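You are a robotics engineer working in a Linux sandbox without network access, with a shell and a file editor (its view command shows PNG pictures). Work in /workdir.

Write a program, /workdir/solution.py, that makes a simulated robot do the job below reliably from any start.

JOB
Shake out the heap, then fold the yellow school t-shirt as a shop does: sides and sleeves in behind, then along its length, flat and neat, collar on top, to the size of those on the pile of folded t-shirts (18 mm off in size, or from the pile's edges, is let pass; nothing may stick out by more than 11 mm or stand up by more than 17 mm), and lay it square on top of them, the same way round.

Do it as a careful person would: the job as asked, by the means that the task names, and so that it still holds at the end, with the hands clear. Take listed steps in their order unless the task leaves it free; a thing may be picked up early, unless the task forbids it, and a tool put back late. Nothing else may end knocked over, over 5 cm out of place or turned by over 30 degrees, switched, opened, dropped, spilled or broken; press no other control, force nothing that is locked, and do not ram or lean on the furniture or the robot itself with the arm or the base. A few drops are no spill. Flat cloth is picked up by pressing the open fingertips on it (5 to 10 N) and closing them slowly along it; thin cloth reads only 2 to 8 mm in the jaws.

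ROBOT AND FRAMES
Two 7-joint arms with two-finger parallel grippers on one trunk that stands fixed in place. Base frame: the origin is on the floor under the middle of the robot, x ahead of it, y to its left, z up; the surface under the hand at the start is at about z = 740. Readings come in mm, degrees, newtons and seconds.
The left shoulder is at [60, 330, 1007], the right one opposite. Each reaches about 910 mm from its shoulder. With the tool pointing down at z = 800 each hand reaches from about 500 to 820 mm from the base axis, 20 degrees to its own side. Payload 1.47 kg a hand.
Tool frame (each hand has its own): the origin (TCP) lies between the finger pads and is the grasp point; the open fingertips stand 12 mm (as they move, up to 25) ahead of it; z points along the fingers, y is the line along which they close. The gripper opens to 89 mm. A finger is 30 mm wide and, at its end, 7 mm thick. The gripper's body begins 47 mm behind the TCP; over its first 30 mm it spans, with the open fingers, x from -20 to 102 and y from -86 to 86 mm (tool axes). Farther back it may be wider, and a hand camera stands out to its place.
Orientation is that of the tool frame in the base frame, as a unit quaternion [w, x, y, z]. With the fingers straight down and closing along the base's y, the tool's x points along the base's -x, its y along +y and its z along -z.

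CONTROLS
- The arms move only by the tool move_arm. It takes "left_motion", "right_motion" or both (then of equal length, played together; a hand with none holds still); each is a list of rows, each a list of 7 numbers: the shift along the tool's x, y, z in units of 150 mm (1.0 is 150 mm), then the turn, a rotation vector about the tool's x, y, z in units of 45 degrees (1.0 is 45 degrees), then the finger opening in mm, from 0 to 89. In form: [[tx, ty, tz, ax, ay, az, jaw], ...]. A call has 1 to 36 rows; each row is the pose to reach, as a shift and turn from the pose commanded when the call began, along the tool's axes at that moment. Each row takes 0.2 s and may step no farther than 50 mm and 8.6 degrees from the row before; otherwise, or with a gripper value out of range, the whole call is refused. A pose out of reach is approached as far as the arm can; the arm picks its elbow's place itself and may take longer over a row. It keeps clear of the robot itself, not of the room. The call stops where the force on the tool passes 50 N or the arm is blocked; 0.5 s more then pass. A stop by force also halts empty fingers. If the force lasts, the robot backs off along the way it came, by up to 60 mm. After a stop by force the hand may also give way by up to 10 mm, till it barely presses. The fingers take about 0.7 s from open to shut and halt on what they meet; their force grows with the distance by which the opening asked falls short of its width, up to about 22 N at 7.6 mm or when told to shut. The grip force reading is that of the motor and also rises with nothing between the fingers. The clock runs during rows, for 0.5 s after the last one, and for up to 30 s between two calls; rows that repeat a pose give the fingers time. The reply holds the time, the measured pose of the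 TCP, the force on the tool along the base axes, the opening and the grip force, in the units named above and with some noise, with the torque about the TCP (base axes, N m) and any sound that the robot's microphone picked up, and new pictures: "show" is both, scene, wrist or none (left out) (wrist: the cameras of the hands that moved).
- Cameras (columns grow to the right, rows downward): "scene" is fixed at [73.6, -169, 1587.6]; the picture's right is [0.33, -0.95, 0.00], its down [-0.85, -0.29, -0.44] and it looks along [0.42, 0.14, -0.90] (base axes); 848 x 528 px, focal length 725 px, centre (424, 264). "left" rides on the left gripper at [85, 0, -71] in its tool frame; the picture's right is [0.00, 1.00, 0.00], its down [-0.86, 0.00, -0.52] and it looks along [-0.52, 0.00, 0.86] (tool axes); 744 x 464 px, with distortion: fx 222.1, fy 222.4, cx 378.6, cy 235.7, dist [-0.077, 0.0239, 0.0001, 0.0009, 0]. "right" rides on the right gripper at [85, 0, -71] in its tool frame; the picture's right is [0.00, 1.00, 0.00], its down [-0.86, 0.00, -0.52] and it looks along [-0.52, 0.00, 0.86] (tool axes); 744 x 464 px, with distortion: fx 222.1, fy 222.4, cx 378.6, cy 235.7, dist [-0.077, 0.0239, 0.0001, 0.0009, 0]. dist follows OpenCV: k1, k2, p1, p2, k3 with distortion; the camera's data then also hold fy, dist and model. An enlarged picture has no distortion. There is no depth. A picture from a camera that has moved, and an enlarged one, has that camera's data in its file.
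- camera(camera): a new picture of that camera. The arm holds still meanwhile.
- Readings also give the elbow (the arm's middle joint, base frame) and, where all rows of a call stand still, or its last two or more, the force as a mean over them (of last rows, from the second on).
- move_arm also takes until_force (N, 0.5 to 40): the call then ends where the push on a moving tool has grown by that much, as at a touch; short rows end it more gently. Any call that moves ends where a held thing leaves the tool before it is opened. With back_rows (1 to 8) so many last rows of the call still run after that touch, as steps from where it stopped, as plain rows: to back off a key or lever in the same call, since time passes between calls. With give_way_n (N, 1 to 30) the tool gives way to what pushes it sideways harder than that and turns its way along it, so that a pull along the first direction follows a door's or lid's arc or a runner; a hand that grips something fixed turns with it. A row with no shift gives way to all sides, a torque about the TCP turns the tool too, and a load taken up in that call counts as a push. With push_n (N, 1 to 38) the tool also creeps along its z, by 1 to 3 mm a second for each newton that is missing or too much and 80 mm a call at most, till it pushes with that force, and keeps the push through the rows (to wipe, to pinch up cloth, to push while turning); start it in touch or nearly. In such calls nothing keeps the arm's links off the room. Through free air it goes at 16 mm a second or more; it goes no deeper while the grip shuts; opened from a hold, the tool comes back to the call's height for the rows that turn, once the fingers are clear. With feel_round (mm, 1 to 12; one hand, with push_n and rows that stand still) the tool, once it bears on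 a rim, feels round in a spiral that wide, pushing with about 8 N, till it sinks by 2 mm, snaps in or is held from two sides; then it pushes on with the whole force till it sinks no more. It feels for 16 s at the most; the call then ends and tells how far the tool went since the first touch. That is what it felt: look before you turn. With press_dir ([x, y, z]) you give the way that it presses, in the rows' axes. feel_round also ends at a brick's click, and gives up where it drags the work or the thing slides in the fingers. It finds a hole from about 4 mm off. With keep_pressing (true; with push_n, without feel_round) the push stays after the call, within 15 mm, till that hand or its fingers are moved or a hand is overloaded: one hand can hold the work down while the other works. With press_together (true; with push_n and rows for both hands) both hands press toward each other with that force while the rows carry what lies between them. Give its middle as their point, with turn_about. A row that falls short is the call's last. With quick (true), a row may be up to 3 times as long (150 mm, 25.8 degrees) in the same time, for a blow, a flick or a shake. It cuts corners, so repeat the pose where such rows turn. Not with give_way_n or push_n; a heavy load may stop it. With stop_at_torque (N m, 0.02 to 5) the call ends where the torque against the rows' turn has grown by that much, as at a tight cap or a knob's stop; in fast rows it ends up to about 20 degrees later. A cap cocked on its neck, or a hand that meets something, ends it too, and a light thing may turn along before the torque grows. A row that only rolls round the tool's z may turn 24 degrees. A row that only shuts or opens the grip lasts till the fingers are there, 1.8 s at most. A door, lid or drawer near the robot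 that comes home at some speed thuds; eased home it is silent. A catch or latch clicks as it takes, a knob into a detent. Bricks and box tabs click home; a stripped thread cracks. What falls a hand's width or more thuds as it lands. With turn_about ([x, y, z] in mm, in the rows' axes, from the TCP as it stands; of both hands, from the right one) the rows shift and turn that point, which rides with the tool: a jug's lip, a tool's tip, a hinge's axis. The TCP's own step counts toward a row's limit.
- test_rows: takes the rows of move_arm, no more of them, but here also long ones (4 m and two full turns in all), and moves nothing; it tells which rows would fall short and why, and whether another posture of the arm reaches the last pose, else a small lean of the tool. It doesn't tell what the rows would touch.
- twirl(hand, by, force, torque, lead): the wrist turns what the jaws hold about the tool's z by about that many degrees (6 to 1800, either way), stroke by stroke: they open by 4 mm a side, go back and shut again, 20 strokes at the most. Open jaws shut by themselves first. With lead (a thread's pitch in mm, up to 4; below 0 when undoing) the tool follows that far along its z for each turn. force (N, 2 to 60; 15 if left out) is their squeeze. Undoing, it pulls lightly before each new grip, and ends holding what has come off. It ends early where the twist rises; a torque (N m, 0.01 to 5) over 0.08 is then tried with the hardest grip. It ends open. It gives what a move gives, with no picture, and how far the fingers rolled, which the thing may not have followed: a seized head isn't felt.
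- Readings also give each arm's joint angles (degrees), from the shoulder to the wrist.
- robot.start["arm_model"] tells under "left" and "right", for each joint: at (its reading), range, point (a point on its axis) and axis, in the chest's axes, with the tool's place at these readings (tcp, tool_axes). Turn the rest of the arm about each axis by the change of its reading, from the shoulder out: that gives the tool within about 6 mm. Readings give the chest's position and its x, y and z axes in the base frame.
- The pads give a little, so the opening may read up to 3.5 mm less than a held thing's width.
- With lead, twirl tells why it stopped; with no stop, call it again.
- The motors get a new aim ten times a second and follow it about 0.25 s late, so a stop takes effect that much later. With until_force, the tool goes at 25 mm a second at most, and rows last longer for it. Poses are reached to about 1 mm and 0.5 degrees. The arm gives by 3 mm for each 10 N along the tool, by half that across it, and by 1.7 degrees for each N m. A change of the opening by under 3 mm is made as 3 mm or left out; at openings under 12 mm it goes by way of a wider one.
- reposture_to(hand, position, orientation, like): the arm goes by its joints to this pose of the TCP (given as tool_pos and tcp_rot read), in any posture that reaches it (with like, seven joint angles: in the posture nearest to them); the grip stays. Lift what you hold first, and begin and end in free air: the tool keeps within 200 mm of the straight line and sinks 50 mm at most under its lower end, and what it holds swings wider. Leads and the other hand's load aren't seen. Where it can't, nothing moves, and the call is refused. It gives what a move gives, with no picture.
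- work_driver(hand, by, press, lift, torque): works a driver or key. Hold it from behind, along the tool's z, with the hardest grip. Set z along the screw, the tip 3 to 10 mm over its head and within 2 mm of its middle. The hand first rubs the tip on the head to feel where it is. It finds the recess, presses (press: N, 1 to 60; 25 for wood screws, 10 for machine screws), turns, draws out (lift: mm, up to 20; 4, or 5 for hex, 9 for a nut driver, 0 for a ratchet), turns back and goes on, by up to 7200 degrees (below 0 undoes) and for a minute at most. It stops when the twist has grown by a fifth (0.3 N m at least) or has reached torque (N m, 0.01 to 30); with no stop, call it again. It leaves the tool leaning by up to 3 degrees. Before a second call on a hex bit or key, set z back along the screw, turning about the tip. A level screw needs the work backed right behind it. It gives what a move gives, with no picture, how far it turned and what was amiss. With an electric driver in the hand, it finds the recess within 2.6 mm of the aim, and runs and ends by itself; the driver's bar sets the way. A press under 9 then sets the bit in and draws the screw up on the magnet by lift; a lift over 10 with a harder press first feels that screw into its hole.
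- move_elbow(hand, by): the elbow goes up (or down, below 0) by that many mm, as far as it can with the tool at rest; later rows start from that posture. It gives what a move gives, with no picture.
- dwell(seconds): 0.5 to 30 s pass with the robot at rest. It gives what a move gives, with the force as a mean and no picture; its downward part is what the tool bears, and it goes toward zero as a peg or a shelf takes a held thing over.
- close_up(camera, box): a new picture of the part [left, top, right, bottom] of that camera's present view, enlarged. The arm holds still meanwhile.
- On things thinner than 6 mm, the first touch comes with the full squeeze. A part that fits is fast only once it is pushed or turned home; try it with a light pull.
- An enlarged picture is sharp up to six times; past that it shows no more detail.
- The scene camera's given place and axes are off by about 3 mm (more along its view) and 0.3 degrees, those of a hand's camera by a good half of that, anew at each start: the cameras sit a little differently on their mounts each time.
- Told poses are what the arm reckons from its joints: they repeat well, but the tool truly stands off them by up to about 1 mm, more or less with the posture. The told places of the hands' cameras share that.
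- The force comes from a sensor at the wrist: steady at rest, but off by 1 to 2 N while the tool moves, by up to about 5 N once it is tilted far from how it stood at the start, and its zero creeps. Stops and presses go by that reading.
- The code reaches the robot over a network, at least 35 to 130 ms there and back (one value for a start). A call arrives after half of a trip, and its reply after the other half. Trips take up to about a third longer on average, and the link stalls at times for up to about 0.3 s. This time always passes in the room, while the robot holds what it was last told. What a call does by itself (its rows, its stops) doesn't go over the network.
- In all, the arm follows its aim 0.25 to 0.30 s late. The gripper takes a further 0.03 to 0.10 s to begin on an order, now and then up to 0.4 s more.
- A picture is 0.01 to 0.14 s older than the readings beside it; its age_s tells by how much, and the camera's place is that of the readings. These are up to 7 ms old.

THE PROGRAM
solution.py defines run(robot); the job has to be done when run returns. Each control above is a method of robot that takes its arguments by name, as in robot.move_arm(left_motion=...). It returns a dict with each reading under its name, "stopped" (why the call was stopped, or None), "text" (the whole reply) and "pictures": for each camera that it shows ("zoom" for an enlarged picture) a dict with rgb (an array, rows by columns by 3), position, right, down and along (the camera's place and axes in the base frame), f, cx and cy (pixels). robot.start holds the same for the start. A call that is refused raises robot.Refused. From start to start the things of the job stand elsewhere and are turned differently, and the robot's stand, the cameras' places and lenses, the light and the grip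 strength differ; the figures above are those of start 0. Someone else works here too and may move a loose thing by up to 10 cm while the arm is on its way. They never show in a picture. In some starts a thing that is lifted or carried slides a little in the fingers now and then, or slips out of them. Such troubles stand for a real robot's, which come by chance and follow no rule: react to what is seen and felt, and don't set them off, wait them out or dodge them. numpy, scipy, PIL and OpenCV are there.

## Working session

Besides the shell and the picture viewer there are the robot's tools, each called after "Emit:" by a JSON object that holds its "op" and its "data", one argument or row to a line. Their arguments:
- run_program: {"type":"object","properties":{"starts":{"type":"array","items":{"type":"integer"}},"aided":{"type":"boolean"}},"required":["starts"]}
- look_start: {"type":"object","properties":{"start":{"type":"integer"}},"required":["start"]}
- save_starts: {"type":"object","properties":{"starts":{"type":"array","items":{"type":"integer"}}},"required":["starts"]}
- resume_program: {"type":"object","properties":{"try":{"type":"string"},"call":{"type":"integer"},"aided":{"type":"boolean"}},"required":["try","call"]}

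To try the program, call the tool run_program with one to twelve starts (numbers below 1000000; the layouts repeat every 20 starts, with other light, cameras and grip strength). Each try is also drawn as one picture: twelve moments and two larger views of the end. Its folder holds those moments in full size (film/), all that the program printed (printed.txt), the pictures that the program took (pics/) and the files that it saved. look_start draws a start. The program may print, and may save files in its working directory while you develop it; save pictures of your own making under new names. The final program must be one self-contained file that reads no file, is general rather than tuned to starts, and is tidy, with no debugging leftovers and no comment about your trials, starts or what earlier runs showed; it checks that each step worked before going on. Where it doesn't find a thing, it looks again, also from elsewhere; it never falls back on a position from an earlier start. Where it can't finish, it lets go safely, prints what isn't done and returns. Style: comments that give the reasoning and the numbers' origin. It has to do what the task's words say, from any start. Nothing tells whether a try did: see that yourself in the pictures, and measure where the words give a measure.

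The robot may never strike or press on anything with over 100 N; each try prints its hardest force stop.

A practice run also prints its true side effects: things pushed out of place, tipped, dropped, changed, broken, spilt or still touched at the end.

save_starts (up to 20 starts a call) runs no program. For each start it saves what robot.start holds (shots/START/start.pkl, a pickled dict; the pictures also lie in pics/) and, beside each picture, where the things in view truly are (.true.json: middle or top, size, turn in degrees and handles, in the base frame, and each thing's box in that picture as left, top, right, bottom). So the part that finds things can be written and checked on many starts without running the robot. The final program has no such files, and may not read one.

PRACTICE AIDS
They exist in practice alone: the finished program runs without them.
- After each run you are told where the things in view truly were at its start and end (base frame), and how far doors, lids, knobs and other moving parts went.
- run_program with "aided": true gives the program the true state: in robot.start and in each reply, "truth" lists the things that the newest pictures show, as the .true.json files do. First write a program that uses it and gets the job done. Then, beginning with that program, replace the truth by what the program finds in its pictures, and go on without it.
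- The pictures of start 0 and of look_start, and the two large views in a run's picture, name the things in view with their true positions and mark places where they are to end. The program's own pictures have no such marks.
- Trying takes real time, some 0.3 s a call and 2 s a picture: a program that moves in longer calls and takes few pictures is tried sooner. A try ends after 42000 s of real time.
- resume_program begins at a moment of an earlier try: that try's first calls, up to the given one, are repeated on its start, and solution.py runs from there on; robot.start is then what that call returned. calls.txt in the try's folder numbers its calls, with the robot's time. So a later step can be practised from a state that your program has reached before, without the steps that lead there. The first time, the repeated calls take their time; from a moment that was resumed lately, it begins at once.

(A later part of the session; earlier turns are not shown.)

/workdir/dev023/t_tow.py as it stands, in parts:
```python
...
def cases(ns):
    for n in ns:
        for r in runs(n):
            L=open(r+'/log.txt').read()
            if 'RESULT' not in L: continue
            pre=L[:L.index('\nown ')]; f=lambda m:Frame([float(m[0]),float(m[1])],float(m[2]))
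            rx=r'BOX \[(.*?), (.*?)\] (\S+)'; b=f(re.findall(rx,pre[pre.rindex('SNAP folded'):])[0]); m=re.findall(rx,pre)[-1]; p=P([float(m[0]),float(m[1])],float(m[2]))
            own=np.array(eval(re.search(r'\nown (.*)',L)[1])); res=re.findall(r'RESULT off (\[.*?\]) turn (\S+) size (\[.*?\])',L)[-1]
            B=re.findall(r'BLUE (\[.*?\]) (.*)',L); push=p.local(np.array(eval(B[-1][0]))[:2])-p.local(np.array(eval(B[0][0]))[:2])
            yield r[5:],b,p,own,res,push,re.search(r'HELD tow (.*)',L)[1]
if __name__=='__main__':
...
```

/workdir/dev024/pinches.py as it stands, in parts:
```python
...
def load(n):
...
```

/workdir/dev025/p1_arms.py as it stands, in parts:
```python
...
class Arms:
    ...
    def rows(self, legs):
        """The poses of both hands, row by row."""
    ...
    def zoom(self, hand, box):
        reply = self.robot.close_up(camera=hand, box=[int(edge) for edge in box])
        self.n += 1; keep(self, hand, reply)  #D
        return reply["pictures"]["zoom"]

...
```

View /workdir/view/o.png

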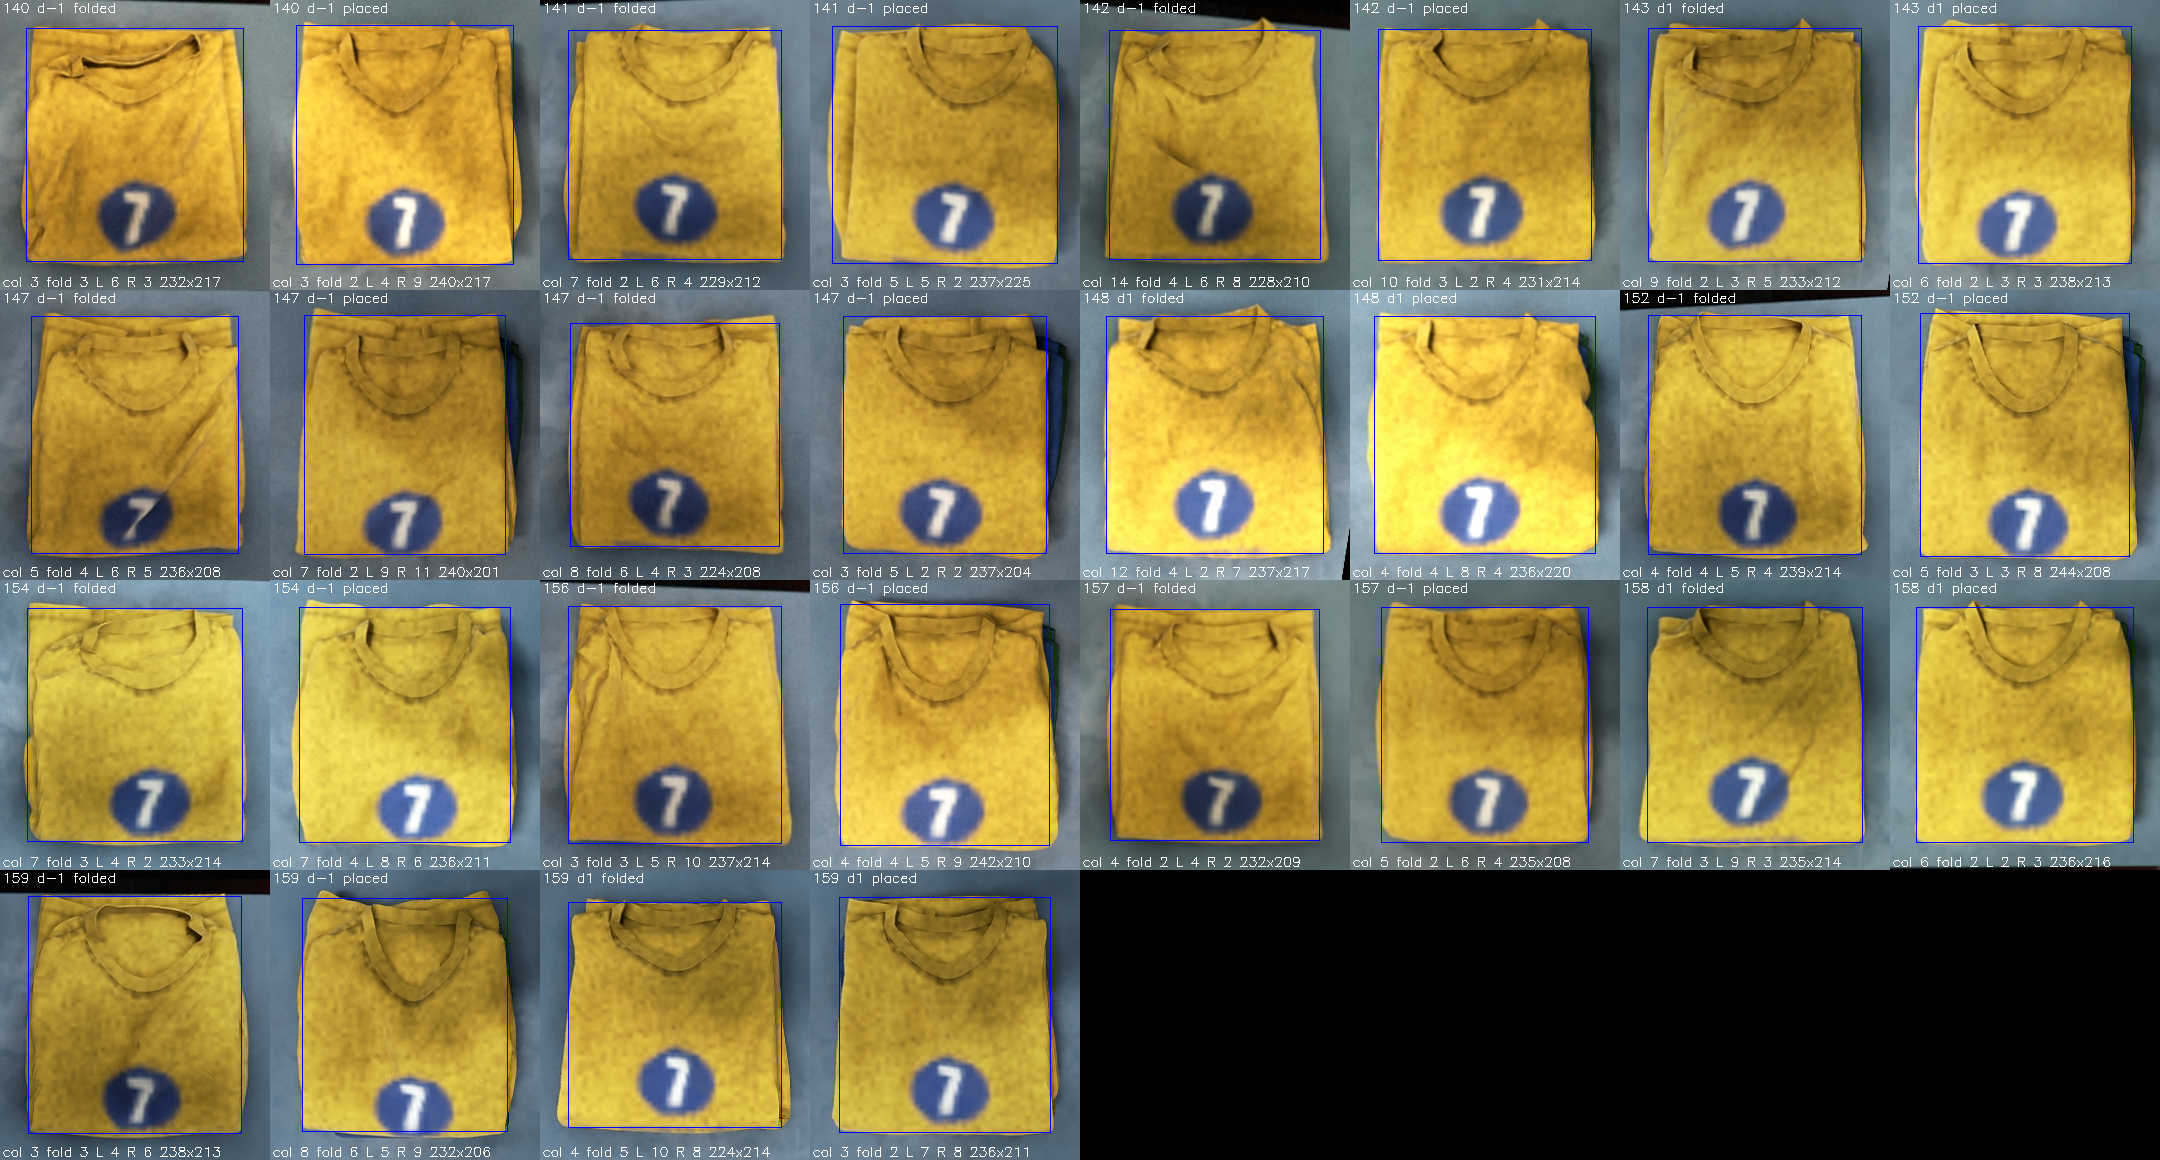

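```bash
cd /workdir; python - <<'E'
import pickle,os,glob,numpy as np,re
np.set_printoptions(precision=1,suppress=True)
T=pickle.load(open('dev/tows.pkl','rb')); rows=[]
for t in T:
    r=os.path.dirname(os.path.dirname(t['files'][0])); C=[l.split() for l in open(r+'/calls.txt')]
    cu=[i for i,c in enumerate(C) if c[3]=='close_up']; fs=sorted(glob.glob(r+'/pics/*zoom.png'))
    i=cu[fs.index(t['files'][1])]; j=cu[fs.index(t['files'][2])]
    d=np.diff([float(c[1]) for c in C[i:j]]); 
    k=int(np.argmax(d>4.2)); 
    rows.append(((k-1)//2,t['s'],t['dir'],d,t['err'],t['corner'].round(),t['own'].round()))
for x in sorted(rows,key=lambda x:x[:2]): print(*x)
for n in (1,2,3):
    m=[x for x in rows if x[0]==n]
    if m: print(n,len(m),'err',np.mean([x[4] for x in m],0),np.std([x[4] for x in m],0),'corner',np.mean([x[5] for x in m],0),np.std([x[5] for x in m],0))
E
for f in runs/021_start*/log.txt; do echo $f $(grep "HELD tow" $f | sed 's/HELD tow//') $(grep RESULT $f | cut -c1-40); done
```

```text
-1 124 -1.0 [ 4.5  2.   2.4  6.8 10.1  7.6] [ 3.2 -1.3 -2.3] [-118. -103.] [-84. -76.]
-1 125 -1.0 [5.2 2.  2.4 2.3 2.4 6.7 8.9 7.6] [-2.2 -5.4 -2.8] [-129. -107.] [-86. -81.]
-1 125 -1.0 [4.5 1.3 2.4 6.4 8.1 7.5] [-4.2  3.7  1.3] [-123. -104.] [-88. -75.]
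-1 127 -1.0 [4.2 1.4 2.6 7.5 8.2 8.4] [-1.2 -2.8 -0.6] [-119. -108.] [-84. -83.]
-1 130 -1.0 [4.4 1.4 2.5 8.1 1.1 8.1 7.7] [-5.6 -4.6 -1. ] [-125. -110.] [-87. -77.]
-1 131 -1.0 [4.8 1.3 3.  7.1 8.1 7.7] [-2.8  6.8  2.9] [-119. -107.] [-84. -78.]
-1 132 -1.0 [4.4 2.  2.4 6.6 8.  7.6] [ 0.4 -1.3  1.3] [-113. -112.] [-85. -79.]
-1 136 -1.0 [4.2 2.  2.5 8.  0.9 8.9 8.4] [ 3.9 -4.  -5.7] [-122.  -96.] [-84. -69.]
-1 140 -1.0 [4.3 2.  2.5 7.3 8.8 8. ] [-2.  -1.7 -1.5] [-125. -107.] [-83. -80.]
-1 141 -1.0 [4.5 2.1 2.5 7.  8.2 7.6] [ 1.7 -7.3 -4.5] [-125. -110.] [-89. -78.]
-1 142 -1.0 [5.7 2.  2.5 2.4 2.4 1.7 2.4 7.5 8.8 7.6] [-0.1  5.1 -1.6] [-119.  -98.] [-90. -82.]
-1 147 -1.0 [4.3 1.4 2.4 7.3 8.1 7.9] [ 0.5 10.4  0.1] [-119.  -91.] [-85. -77.]
-1 147 -1.0 [5.1 1.4 2.4 7.3 8.1 7.8] [-4.7 12.7  3.5] [-117.  -96.] [-89. -80.]
-1 152 -1.0 [4.9 1.3 2.4 6.9 8.  7.6] [-5.1  8.5  3.2] [-121. -102.] [-89. -82.]
-1 154 -1.0 [4.6 1.3 2.5 6.4 8.9 7.8] [ 3.1 -5.9 -2.2] [-119. -107.] [-89. -77.]
-1 156 -1.0 [4.4 1.2 2.4 8.  1.  8.  7.6] [-4.1  7.2  1.1] [-123. -100.] [-91. -85.]
-1 157 -1.0 [5.3 1.4 2.5 1.7 2.5 6.9 8.5 7.6] [ 6.2 -6.8 -4.2] [-119. -102.] [-87. -77.]
-1 159 -1.0 [4.5 1.4 2.5 1.6 2.5 1.8 2.5 7.6 9.  7.6] [12.8  2.8 -5.7] [-113.  -88.] [-89. -78.]
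1 126 1.0 [2.4 2.  2.4 5.5 8.  7.5] [ 4.5 -2.1 -2.5] [-115. -102.] [-85. -74.]
1 128 1.0 [1.8 1.3 2.6 5.7 8.1 7.7] [-5.8  5.4  1.9] [-121. -105.] [-87. -79.]
1 129 1.0 [1.9 1.4 2.4 6.  8.1 7.5] [-0.9  5.9  1. ] [-119. -101.] [-87. -76.]
1 133 1.0 [2.6 2.1 2.4 6.1 8.1 7.6] [-12.    5.7   3.7] [-125. -106.] [-89. -78.]
1 135 1.0 [2.6 1.3 2.4 5.3 8.  7.8] [-4.7  0.2  1.1] [-119. -111.] [-87. -81.]
1 148 1.0 [2.8 2.1 2.5 5.6 8.1 7.7] [-8.8 -1.7  0.9] [-125. -114.] [-90. -84.]
1 158 1.0 [2.9 2.1 2.5 6.1 8.  7.7] [-7.7 -0.6 -0.3] [-126. -108.] [-89. -78.]
1 159 1.0 [2.6 2.1 2.5 5.7 8.1 8.5] [-0.6 -7.3 -4.2] [-126. -104.] [-85. -79.]
2 143 1.0 [2.7 2.  2.4 1.8 2.4 5.1 8.  7.6] [ 3.  -2.9 -2.2] [-120. -105.] [-87. -80.]
1 8 err [-4.5  0.7  0.2] [5.  4.4 2.4] corner [-122.  -106.4] [3.8 4.2]
2 1 err [ 3.  -2.9 -2.2] [0. 0. 0.] corner [-120. -105.] [0. 0.]
runs/021_start84/log.txt [6.3] RESULT off [2.5, -6.9] turn -4.3 size [2
runs/021_start85/log.txt [3.6] [5.2] RESULT off [1.1, 6.3] turn 0.5 size [241
runs/021_start86/log.txt [7.2] RESULT off [3.4, -0.8] turn 0.4 size [23
runs/021_start87/log.txt [6.5] RESULT off [3.4, -9.2] turn -2.5 size [2
runs/021_start88/log.txt
runs/021_start89/log.txt [4.4] [6.4] RESULT off [0.1, -3.2] turn -2.3 size [2
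runs/021_start90/log.txt [6.5] RESULT off [-3.4, 1.3] turn -1.6 size [2
runs/021_start91/log.txt [4.7] [5.3] RESULT off [9.4, 2.7] turn -0.6 size [23
runs/021_start92/log.txt [4.8] [7.2] RESULT off [-3.2, 9.3] turn 1.2 size [24
runs/021_start93/log.txt [6.5] RESULT off [0.8, 12.8] turn 4.7 size [23
runs/021_start94/log.txt [6.7] RESULT off [7.9, -13.6] turn -6.6 size [
runs/021_start95/log.txt
```

```bash
cd /workdir && md5sum solution.py dev025/solution_final.py && wc -l solution.py && python -m py_compile solution.py && echo compiled && grep -n -i -E "truth|open\(|pickle|imwrite|\.save\(|trial|start [0-9]|run 0|debug|TODO|earlier run" solution.py; grep -n "^import\|^from" solution.py; ls
```

```text
6776757e8918d905510e650ac3abaec7  solution.py
6776757e8918d905510e650ac3abaec7  dev025/solution_final.py
1353 solution.py
compiled
13:import contextlib
14:import itertools
16:import cv2
17:import numpy as np
18:from scipy.spatial import cKDTree
19:from scipy.spatial.transform import Rotation
__pycache__
dev
dev011
dev012
dev017
dev021
dev023
dev024
dev025
pics
runs
shots
solution.py
start0
view
```

```bash
cd /workdir && sed -n 1,330p solution.py
```

```text
"""Shake out a heaped t-shirt, fold it as a shop does and lay it on the pile.

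1. Open it: hang it from a corner, take the opposite corner too and lay it
   down; then take it by the shoulders, and last by the hem, till it lies flat
   on its face.
2. Fold the sides and sleeves onto its back, then the collar end over the hem.
3. Tow the bundle onto the pile by a corner. Hung from one hand it would
   pleat, and only the right arm reaches the pile. Pat it flat there.

Every step is checked in the hand cameras and done again if it went wrong.
Lengths are in mm, angles in degrees and places in the base frame.
"""
import contextlib
import itertools

import cv2
import numpy as np
from scipy.spatial import cKDTree
from scipy.spatial.transform import Rotation

HANDS = ("left", "right")
SIDE = {"left": 1, "right": -1}
SHOULDER = {hand: np.array([60., 330. * SIDE[hand], 1007.]) for hand in HANDS}
TABLE = 740.
TABLE_LOW, TABLE_HIGH = np.array([200., -780.]), np.array([900., 420.])
# The shirt is worked on along this line: within reach of both hands, and with
# its 540 mm span clear of the pile and of the table's left edge.
WORK_Y = 40.
# With these yaws the hand cameras stand outward, so that they cannot meet.
OUTWARD = {hand: 270. * SIDE[hand] for hand in HANDS}
FINGERS_DOWN = np.diag([-1., 1., -1.])
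QUICK = 140.  # mm a row; quick rows may be 150 long, plain ones 50
ONE_LAYER = 1.2  # shut jaws read 2 mm or more on cloth, and about 0 on nothing


class Setback(Exception):
    """A step did not work out."""


# ------------------------------------------------------------------ geometry

def norm(v):
    return np.linalg.norm(v, axis=-1)


def unit(v):
    return np.asarray(v, float) / max(norm(v), 1e-9)


def heading(v):
    return float(np.degrees(np.arctan2(v[1], v[0])))


def way(angle):
    return np.array([np.cos(np.radians(angle)), np.sin(np.radians(angle))])


def left_of(v):
    return np.array([-v[1], v[0]])


def wrap(angle):
    return (angle + 180) % 360 - 180


class Frame:
    """A place and a heading on the table."""

    def __init__(self, origin, angle):
        self.origin, self.angle = np.array(origin, float), float(angle)

    @property
    def axis(self):
        return way(self.angle)

    def turned(self, v):
        return np.asarray(v, float) @ np.array([self.axis, left_of(self.axis)])

    def place(self, p):
        return self.turned(p) + self.origin

    def local(self, p):
        return (p - self.origin) @ np.array([self.axis, left_of(self.axis)]).T


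# ------------------------------------------------------------------ the arms
# A pose is [x, y, z, yaw, lean toward x, lean toward y, jaw opening]. The yaw
# is not wrapped, so it also tells how far the wrist is wound up.

def orientation(yaw, lean):
    tilt = Rotation.from_rotvec([lean[1], -lean[0], 0], degrees=True)
    turn = Rotation.from_euler("z", yaw, degrees=True)
    return (tilt * turn).as_matrix() @ FINGERS_DOWN


def tip_length(jaw):
    """How far the fingertips stand ahead of the TCP: they swing on 55 mm
    links, from 12 mm wide open to 25 mm nearly shut."""
    return np.sqrt(55. ** 2 - (jaw / 2 - 8.9) ** 2) - 29.7


def wrist_from_shoulder(hand, tcp, tool_z):
    """By the arm model the wrist is 247 mm behind the TCP and 76 mm aside."""
    v = tcp - 247 * tool_z - SHOULDER[hand]
    return v - 76 * unit(v - (v @ tool_z) * tool_z)


def lean_to_reach(hand, tcp, lean=(0, 0), limit=628):
    """Add the least outward lean that brings the wrist into reach (649 at most)."""
    out = unit((tcp - SHOULDER[hand])[:2])
    for extra in range(91):
        total = np.add(lean, extra * out)
        if norm(wrist_from_shoulder(hand, tcp, orientation(0, total)[:, 2])) <= limit:
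            break
    return total


def pose(hand, xy, z, yaw, jaw, lean=(0, 0)):
    tcp = np.array([*xy, z], float)
    return np.array([*tcp, yaw, *lean_to_reach(hand, tcp, lean), jaw])


def tips_at(hand, xy, height, yaw, jaw, lean=(0, 0)):
    """The pose that has the fingertips' middle at xy, so high over the table."""
    tips, total = np.array([*xy, TABLE + height]), lean
    for _ in range(3):
        tcp = tips - orientation(yaw, total)[:, 2] * tip_length(jaw)
        total = lean_to_reach(hand, tcp, lean, limit=640)
    # A leaning finger, 30 mm wide, touches down with a corner first.
    tcp[2] += 15 * np.sin(np.radians(abs(total @ way(yaw))))
    return np.array([*tcp, yaw, *total, jaw])


def view_pose(hand, x=480., y=None):
    """From here the hand's camera sees the work area, and the hand is aside."""
    y = WORK_Y + 270 * SIDE[hand] if y is None else y
    return pose(hand, (x, y), 1120, OUTWARD[hand], 89, (0, -12 * SIDE[hand]))


def winding(hand, xy, yaw):
    """The last joint's angle, near enough; its range is 175 to either side."""
    return SIDE[hand] * (yaw - heading(xy - SHOULDER[hand][:2])) - 180


def hull(hand, q):
    """Balls (centres, radii) that cover fingers, gripper, camera and arm."""
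    turn, jaw = orientation(q[3], q[4:6]), q[6] / 2
    tool = np.array([[0, jaw, -3, 22], [0, -jaw, -3, 22], [0, jaw + 18, -60, 30],
                     [0, -jaw - 18, -60, 30], [0, 0, -100, 55], [0, 0, -160, 48],
                     [0, 0, -230, 55], [88, 0, -75, 30], [55, 0, -115, 24]], float)
    wrist = wrist_from_shoulder(hand, q[:3], turn[:, 2])
    span, along = np.clip(norm(wrist), 100, 648), unit(wrist)
    # Upper arm 298, forearm 351, elbow up.
    foot = (298 ** 2 - 351 ** 2 + span ** 2) / (2 * span)
    up = unit(np.array([0, 0, 1.]) - along[2] * along)
    elbow = foot * along + np.sqrt(max(298 ** 2 - foot ** 2, 0)) * up
    arm = SHOULDER[hand] + np.vstack([np.linspace(wrist, elbow, 6),
                                      np.linspace(elbow, [0, 0, 0], 5)[1:],
                                      [[0, 0, -90], [0, 0, -180]]])
    return (np.vstack([q[:3] + tool[:, :3] @ turn.T, arm]),
            np.r_[tool[:, 3], np.full(len(arm), 66.)])


def clearance(left, right):
    (a, a_radii), (b, b_radii) = hull("left", left), hull("right", right)
    return (norm(a[:, None] - b) - a_radii[:, None] - b_radii).min()


def leg(poses=None, step=48., rows=1):
    """A straight move of the given hands, at so many mm a row at most."""
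    return poses or {}, step, rows


class Arms:
    """Turns legs between absolute poses into the robot's relative rows."""

    def __init__(self, robot):
        self.robot, self.reply = robot, robot.start
        self.aim = {hand: view_pose(hand) for hand in HANDS}
        self.exact = False  # whether self.aim is just what the robot aims at

    @property
    def clock(self):
        return self.reply["clock"]

    def position(self, hand):
        return np.array(self.reply[hand + "_tool_pos"], float)

    def rotation(self, hand):
        w, x, y, z = self.reply[hand + "_tcp_rot"]
        return Rotation.from_quat([x, y, z, w]).as_matrix()

    def holds(self, hand):
        return self.aim[hand][6] < 1 and self.reply[hand + "_opening"] > ONE_LAYER

    def check_hold(self, hands):
        if not all(self.holds(hand) for hand in hands):
            raise Setback("the cloth is not in the fingers")

    def at(self, hand, xy=None, z=None, yaw=None, jaw=None):
        """The hand's present pose, but for what is given."""
        q = self.aim[hand]
        return pose(hand, q[:2] if xy is None else xy, q[2] if z is None else z,
                    q[3] if yaw is None else yaw, q[6] if jaw is None else jaw)

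    def reposture(self, hands=HANDS):
        """Go to the aims by the joints, elbows up. That keeps the shoulders off
        their limits and makes the aims exact again after a stopped call."""
        for hand in hands:
            q = self.aim[hand]
            x, y, z, w = Rotation.from_matrix(orientation(q[3], q[4:6])).as_quat()
            swing = -SIDE[hand] * heading(q[:2] - SHOULDER[hand][:2])
            try:
                self.reply = self.robot.reposture_to(
                    hand=hand, position=q[:3].tolist(), orientation=np.r_[w, x, y, z].tolist(),
                    like=[swing, 10, 0, 90, 0, 80, float(winding(hand, q[:2], q[3]))])
            except self.robot.Refused as refusal:
                self.aim_at_readings(hand)
                raise Setback(f"a move was refused: {refusal}") from refusal
        self.exact = True

    def aim_at_readings(self, hand):
        turn, q = self.rotation(hand), self.aim[hand]
        lean = unit(turn[:2, 2]) * np.degrees(np.arccos(np.clip(-turn[2, 2], -1, 1)))
        yaw = heading((FINGERS_DOWN @ orientation(0, lean).T @ turn @ FINGERS_DOWN)[:, 0])
        # The last joint's reading tells which of the equal yaws it is.
        near = (SIDE[hand] * (180 + self.reply[hand + "_joint angles"][6])
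                + heading(self.position(hand) - SHOULDER[hand]))
        self.aim[hand] = np.array([*self.position(hand), near + wrap(yaw - near), *lean, q[6]])
        self.exact = False

    def rows(self, legs):
        """The poses of both hands, row by row."""
        rows = [np.array([self.aim[hand] for hand in HANDS])]
        for poses, step, least in legs:
            begin = rows[-1]
            end = np.array([poses.get(hand, q) for hand, q in zip(HANDS, begin)])
            turn = 8. if step < 50 else 22.  # of the 8.6 or 25.8 allowed
            count = max(least, norm((end - begin)[:, :3]).max() / step,
                        norm((end - begin)[:, 3:6]).max() / turn)
            rows += list(np.linspace(begin, end, int(np.ceil(count - 1e-6)) + 1)[1:])
        return np.array(rows[1:])

    def gap(self, legs):
        return min(clearance(*row) for row in self.rows(legs))

    def go(self, *legs, until_force=None):
        gap = self.gap(legs)
        if gap < min(5, clearance(*self.aim.values()) - 1):
            raise Setback("the arms would meet")
        rows = self.rows(legs)
        hands = [hand for hand in HANDS if any(hand in poses for poses, _, _ in legs)]
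        for first in range(0, len(rows), 36):
            paths = {hand: rows[first:first + 36, HANDS.index(hand)] for hand in hands}
            self.play(paths, until_force)
            # The arm gives by 3 mm for 10 N, so 12 mm off is no ordinary press.
            astray = any(norm(self.position(h) - self.aim[h][:3]) > 12 for h in hands)
            if astray or self.reply["stopped"] or "out of reach" in self.reply["text"]:
                for hand in hands:
                    self.aim_at_readings(hand)
                if not until_force and (astray or self.reply["stopped"]):
                    raise Setback("a move was cut short")
                if self.reply["stopped"]:
                    return

    def play(self, paths, until_force):
        call = {"until_force": until_force} if until_force else {}
        for hand, path in paths.items():
            path = np.vstack([self.aim[hand], path])
            turns = np.array([orientation(q[3], q[4:6]) for q in path])
            shift = (path[:, :3] - path[0, :3]) @ turns[0]
            turn = Rotation.from_matrix(turns[0].T @ turns)
            if (norm(np.diff(shift, axis=0)).max() > 49.5
                    or np.degrees((turn[:-1].inv() * turn[1:]).magnitude()).max() > 8.5):
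                call["quick"] = True
            call[hand + "_motion"] = np.c_[shift / 150, turn.as_rotvec(degrees=True) / 45,
                                           path[:, 6].clip(0, 89)][1:].tolist()
        try:
            self.reply = self.robot.move_arm(**call)
        except self.robot.Refused as refusal:
            raise Setback(f"a move was refused: {refusal}") from refusal
        self.aim.update({hand: path[-1].copy() for hand, path in paths.items()})

    def zoom(self, hand, box):
        reply = self.robot.close_up(camera=hand, box=[int(edge) for edge in box])
        return reply["pictures"]["zoom"]

    def zoom_on(self, hand, xy, z, radius):
        """A picture of a disc; the camera's nominal data do for framing it."""
        turn = self.rotation(hand)
        camera = dict(position=self.position(hand) + turn @ [85, 0, -71], right=turn[:, 1],
                      down=turn @ [-.856, 0, -.517], along=turn @ [-.517, 0, .856],
                      f=222., cx=378., cy=236.)
        u, v = project(camera, [[*(xy + radius * way(a)), z] for a in range(0, 360, 30)])
        # Below row 268 the fingers come into view.
        return self.zoom(hand, [u.min().clip(0, 680), v.min().clip(0, 200),
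                                u.max().clip(60, 744), v.max().clip(60, 268)])


# -------------------------------------------------------------------- seeing
# Pictures are laid onto a level map of the table with cells of 2 mm.

CELL = 2.
MAP_CORNER = np.array([960., 520.])
MAP = MAP_CORNER - CELL * np.moveaxis(np.indices((430, 660)), 0, -1)
ON_TABLE = np.all((MAP > TABLE_LOW - 20) & (MAP < TABLE_HIGH + 20), axis=-1)


def project(picture, points):
    """Pixels of points in an enlarged picture, which has no distortion."""
    rays = np.asarray(points, float) - picture["position"]
    depth = np.maximum(rays @ picture["along"], 1e-3)
    return (picture["cx"] + picture["f"] * (rays @ picture["right"]) / depth,
            picture["cy"] + picture["f"] * (rays @ picture["down"]) / depth)


def sample(picture, image, z, places=MAP):
    """The image's values at places on the level z; 0 where they are not seen."""
    u, v = project(picture, np.dstack([places, np.full(places.shape[:2], z)]))
    return cv2.remap(image.astype("f4"), u.clip(-9, 9999).astype("f4"),
                     v.clip(-9, 9999).astype("f4"), cv2.INTER_LINEAR)


def seen(picture, z, places=MAP):
    return sample(picture, np.ones(picture["rgb"].shape[:2]), z, places) > .99


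def brightness(picture, z, places):
    """As a logarithm, so that contrasts do not depend on the light."""
    return np.log(sample(picture, picture["rgb"].sum(2), z, places) + 20)
```

```bash
cd /workdir && md5sum solution.py && grep -n "#" solution.py | sed -n 20,200p | cut -c1-130; echo; sed -n 1270,1353p solution.py
```

```text
6776757e8918d905510e650ac3abaec7  solution.py
388:        # Rim points match by place and direction: a right angle counts as 35 mm.
437:# Half the outline of the flat shirt, as measured in the hand cameras:
438:# (down from the collar's tips, out from the middle line).
472:        # The part counts most; the rest of the rim and stray cloth break ties.
474:        # The share of the part that is in sight, on the worse of its two sides.
513:        # At a corner the rim turns inward: by how much, 60 mm beyond the ends?
534:        if not 78 < steps < 150:  # of 3 mm
539:            # The shorter an edge is, the likelier it is to pass by chance.
562:            # The angle is fitted to all four edges, with the ends turned to lie as sides.
591:    # An edge along the line between the views matches on all levels: leave it out.
596:    # The highest hundredth may be false matches; a hump rises 2 mm more within it.
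605:    HEIGHT = 41.  # two shirts of 21 mm
606:    LEVEL = TABLE + 32  # the top shirt's rounded edge shows at half its height
618:        # The collar's tips stand 5 mm beyond the main edge of their end.
623:        # Measured against the box round a folded shirt, its main edges are 18 by 13 mm
624:        # small, 3 by 2 mm off the middle and 1.6 degrees askew.
659:            # A move has to cover a new strip 60 mm long to be believed.
667:# --------------------------------------------------------------------- moves
708:        self.least = least  # what the shut jaws are to read
709:        # Aiming 2 mm under the table presses with about 5 N. Close to its shoulder
710:        # the arm is so stiff that it bounces on the bare table, so there it only grazes.
720:        # Wide fingers grow longer as they close, faster than the arm follows.
763:        for grip in grips:  # bite deeper, and press harder unless that cut the sweep short
814:        # Open hands that pull on each other have the cloth hooked on their fingers.
828:    y = max(WORK_Y, half_span - 240)  # the pile lies beyond y = -270
841:# ---------------------------------------------------------- opening the shirt
851:    high = {"left": arms.at("left", (440, -80), TABLE + 640, 250)}  # its diagonal is 600
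859:    lying = shirt.cells[:, 1] < 320  # farther on, the cloth rises to the left hand
860:    if area(lying) < 2000:  # less than a pinch needs
879:    # The shirt is to lie from x = 245, which keeps the hands off the trunk, to 735.
896:        # The hands come down in a slight bow. Straight down the slope would crumple
897:        # the tail; a fuller bow would make it slide on and leave a pleat.
901:                leg(at(begin + onward * (length + 50), low), 15)]  # 30 mm pull it taut
911:    # A finger may be inside the hem; it comes out only if the hands give slack.
1002:        # A shirt that has been laid out often is as flat as it will get.
1011:        # A pinch on a side that lies folded in would keep it so.
1049:# ------------------------------------------------------------------- folding
1087:        # The sleeve is what lies beyond the body, whose half width is 177. The middle
1088:        # of its end is 22 mm nearer to the hem than the middle of its area.
1098:    # A rolled side stands 4 mm beyond its crease at the hem and 9 at the armpit, but
1099:    # only 3 there if the sleeve is short because its end is turned under.
1101:    # Folding the hem's corner has swung the sleeve toward the hem by a tenth of its
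1102:    # way across. Unless that is undone, the crease slants in toward the collar.
1138:    # The collar's tips aim past the hem: the fold's roll takes up 8 mm, and towing
1139:    # 6 more, or 12 where the bundle need not turn round. The strip is 8 mm shorter
1140:    # than the flat shirt; a curled collar looks shorter still, but lands unrolled.
1143:    # The pinches are at the shoulders' ends; the two hands need 132 mm between them.
1148:    # The arc is low: if this half stood upright, the sleeves would swing out of it.
1160:# -------------------------------------------------------------------- towing
1162:# Pulled by a corner, the bundle trails as if on a wheel this far behind the grip.
1164:BITE = 42.  # from the corner; so deep, the pinch takes all the layers
1165:NEAR_RIGHT = np.array([-1., -1.])  # the corner of the fold that leads to the pile
1178:        # In steps of 10 mm: a bend of 160 mm radius, and last 50 mm straight.
1205:    # The stiff fold is lifted more than the side, which moves the wheel 7 degrees off
1206:    # the diagonal, toward the collar; 10 degrees where the bundle has to turn round.
1208:    # The pinch draws the corner out, so the bundle follows some 15 mm late.
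1224:    places, turns = plan_tow(bundle, grip.spot, pile)  # a second pinch bites deeper
1225:    # Low over the table, up to twice the pile's height before its edge, and down
1226:    # again over the last 230 mm.
1239:# A pat flattens only what is near the pads. These go round the rolled sides and
1240:# the collar, and then over the sleeves in the middle.
1256:# ------------------------------------------------------------------- the job
1258:# The job's own limits: off in size or from the pile's edges, sticking out, standing up.
1260:# In seconds. A shake takes 30, a lay 14, and folding and stacking 90.
1263:# numpy raises the last two where a measure is taken of cloth that is not there.
1296:        # From 130 mm aside, a millimetre of height shifts the grain by almost half of one.
1303:        # One pad and then the other comes down on the place; they are 40 mm apart.
1312:    # Both the middle of each edge and its outermost point count.
1334:            if rounds_left and arms.clock < LAST_ROUND:  # later, a poor fold is stacked anyway

    for place in ([] if near is None else [near]) + places:
        with contextlib.suppress(*TROUBLE):
            for _ in range(3):
                pile = Pile(look_down(arms, place, Pile.LEVEL, 300))
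                if pile.whole and norm(pile.origin - place) < 130:
                    return pile
                place = pile.origin
    raise Setback("the pile was not found")


def check_bundle(shirt, bundle, pile, drawn_back=0):
    """drawn_back is how far the collar is yet to be drawn back by towing."""
    if abs(bundle.outline - pile.outline).max() > OFF_LIMIT:
        raise Setback("the folded shirt measures {:.0f} by {:.0f} mm".format(*bundle.outline))
    bulge = (bundle.beyond - [[0, 0], [drawn_back, 0]]).max()
    if bulge > STICK_LIMIT:
        raise Setback(f"a part of the folded shirt sticks out by {bulge:.1f} mm")
    if not shirt.face_up(Frame(bundle.place((bundle.size[0] / 2, 0)), bundle.angle + 180)):
        raise Setback("the collar is not on top")


def flatten(arms, pile, legs):
    """Pat the stacked shirt, and once more where it is still near the limit."""
    spots = PATS
    for _ in range(2):
        shirt, bundle = look_at_bundle(arms, pile, pile.HEIGHT, legs + pat_down(pile, spots))
        # From 130 mm aside, a millimetre of height shifts the grain by almost half of one.
        aside = arms.at("right", arms.aim["right"][:2] + [130, 25])
        arms.go(leg({"right": aside}), leg(rows=2))
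        views = [*shirt.pictures, arms.zoom_on("right", pile.origin, shirt.z, 260)]
        place, rise = highest_place(views, bundle, TABLE + pile.HEIGHT)
        if rise < STAND_LIMIT - 3:
            break
        # One pad and then the other comes down on the place; they are 40 mm apart.
        legs, spots = [], (pile.local(place) + [[20, 0], [-20, 0]]).clip(-95, 95)
    return shirt, bundle, rise


def stack(arms, shirt, bundle, pile):
    shirt, bundle, rise = flatten(arms, pile, tow(arms, shirt, bundle, pile))
    pile.follow(shirt.pictures[0])
    rim = pile.local(shirt.rim)
    # Both the middle of each edge and its outermost point count.
    ends = np.array([pile.local(bundle.origin) + k * bundle.size / 2 for k in (-1, 1)])
    off = abs(abs(np.vstack([ends, rim.min(0), rim.max(0)])) - pile.outline / 2).max()
    print("On the pile of {:.0f} by {:.0f} mm: {:.0f} by {:.0f}, off its edges by {:.0f}, sticks "
          "out by {:.0f}, stands up by {:.0f}.".format(*pile.outline, *bundle.outline, off,
                                                      bundle.beyond.max(), rise))
    check_bundle(shirt, bundle, pile)
    if off > OFF_LIMIT:
        raise Setback("the folded shirt does not lie square on the pile")
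    if rise > STAND_LIMIT:
        raise Setback("the folded shirt does not lie flat")


def job(arms):
    """A fold that misses a limit is shaken out and done afresh, while time lasts."""
    arms.reposture()
    pile = find_pile(arms)
    for rounds_left in reversed(range(5)):
        try:
            shirt, fit = open_up(arms, pile)
            shirt, strip = fold_sides(arms, shirt, fit, pile.size[1])
            shirt, bundle = fold_length(arms, shirt, strip)
            if rounds_left and arms.clock < LAST_ROUND:  # later, a poor fold is stacked anyway
                check_bundle(shirt, bundle, pile, drawn_back=8)
            pile = find_pile(arms, pile.origin)
            stack(arms, shirt, bundle, pile)
            return
        except TROUBLE as why:
            if not rounds_left or arms.clock > LAST_ROUND:
                raise
            print("Beginning again:", why)
            let_go(arms)


def run(robot):
    arms = Arms(robot)
    try:
        job(arms)
        print("Done: the shirt lies folded on the pile.")
    except TROUBLE as why:
        print("Not done:", why)
        let_go(arms)
```

```bash
cd /workdir && ls runs | tail -15; for f in $(find runs -path '*025*' -name printed.txt | sort); do echo "== $f"; tail -n 12 $f | cut -c1-200; done
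```

```text
024_start133
024_start135
024_start136
025_start140
025_start141
025_start142
025_start143
025_start147
025_start148
025_start152
025_start154
025_start156
025_start157
025_start158
025_start159
== runs/025_start140/printed.txt
On the pile of 245 by 217 mm: 245 by 230, off its edges by 9, sticks out by 9, stands up by 12.
Done: the shirt lies folded on the pile.
== runs/025_start141/printed.txt
On the pile of 245 by 216 mm: 245 by 232, off its edges by 16, sticks out by 5, stands up by 9.
Done: the shirt lies folded on the pile.
== runs/025_start142/printed.txt
On the pile of 244 by 215 mm: 245 by 220, off its edges by 9, sticks out by 10, stands up by 8.
Done: the shirt lies folded on the pile.
== runs/025_start143/printed.txt
On the pile of 245 by 216 mm: 246 by 220, off its edges by 9, sticks out by 6, stands up by 13.
Done: the shirt lies folded on the pile.
== runs/025_start147/printed.txt
On the pile of 242 by 213 mm: 249 by 221, off its edges by 18, sticks out by 11, stands up by 10.
Beginning again: the folded shirt does not lie square on the pile
On the pile of 242 by 214 mm: 245 by 207, off its edges by 20, sticks out by 5, stands up by 10.
Not done: the folded shirt does not lie square on the pile
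== runs/025_start148/printed.txt
On the pile of 244 by 217 mm: 244 by 233, off its edges by 13, sticks out by 8, stands up by 12.
Done: the shirt lies folded on the pile.
== runs/025_start152/printed.txt
On the pile of 244 by 216 mm: 251 by 219, off its edges by 14, sticks out by 8, stands up by 10.
Done: the shirt lies folded on the pile.
== runs/025_start154/printed.txt
Opening the shirt: the cloth is not in the fingers
On the pile of 244 by 216 mm: 247 by 225, off its edges by 10, sticks out by 8, stands up by 9.
Done: the shirt lies folded on the pile.
== runs/025_start156/printed.txt
On the pile of 243 by 214 mm: 250 by 224, off its edges by 10, sticks out by 9, stands up by 12.
Done: the shirt lies folded on the pile.
== runs/025_start157/printed.txt
On the pile of 243 by 214 mm: 243 by 219, off its edges by 14, sticks out by 6, stands up by 10.
Done: the shirt lies folded on the pile.
== runs/025_start158/printed.txt
On the pile of 244 by 215 mm: 244 by 221, off its edges by 12, sticks out by 6, stands up by 7.
Done: the shirt lies folded on the pile.
== runs/025_start159/printed.txt
On the pile of 243 by 214 mm: 247 by 220, off its edges by 23, sticks out by 9, stands up by 10.
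Beginning again: the folded shirt does not lie square on the pile
Opening the shirt: a move was cut short
Beginning again: the shirt would not lie flat
On the pile of 243 by 214 mm: 240 by 226, off its edges by 9, sticks out by 8, stands up by 12.
Done: the shirt lies folded on the pile.
```

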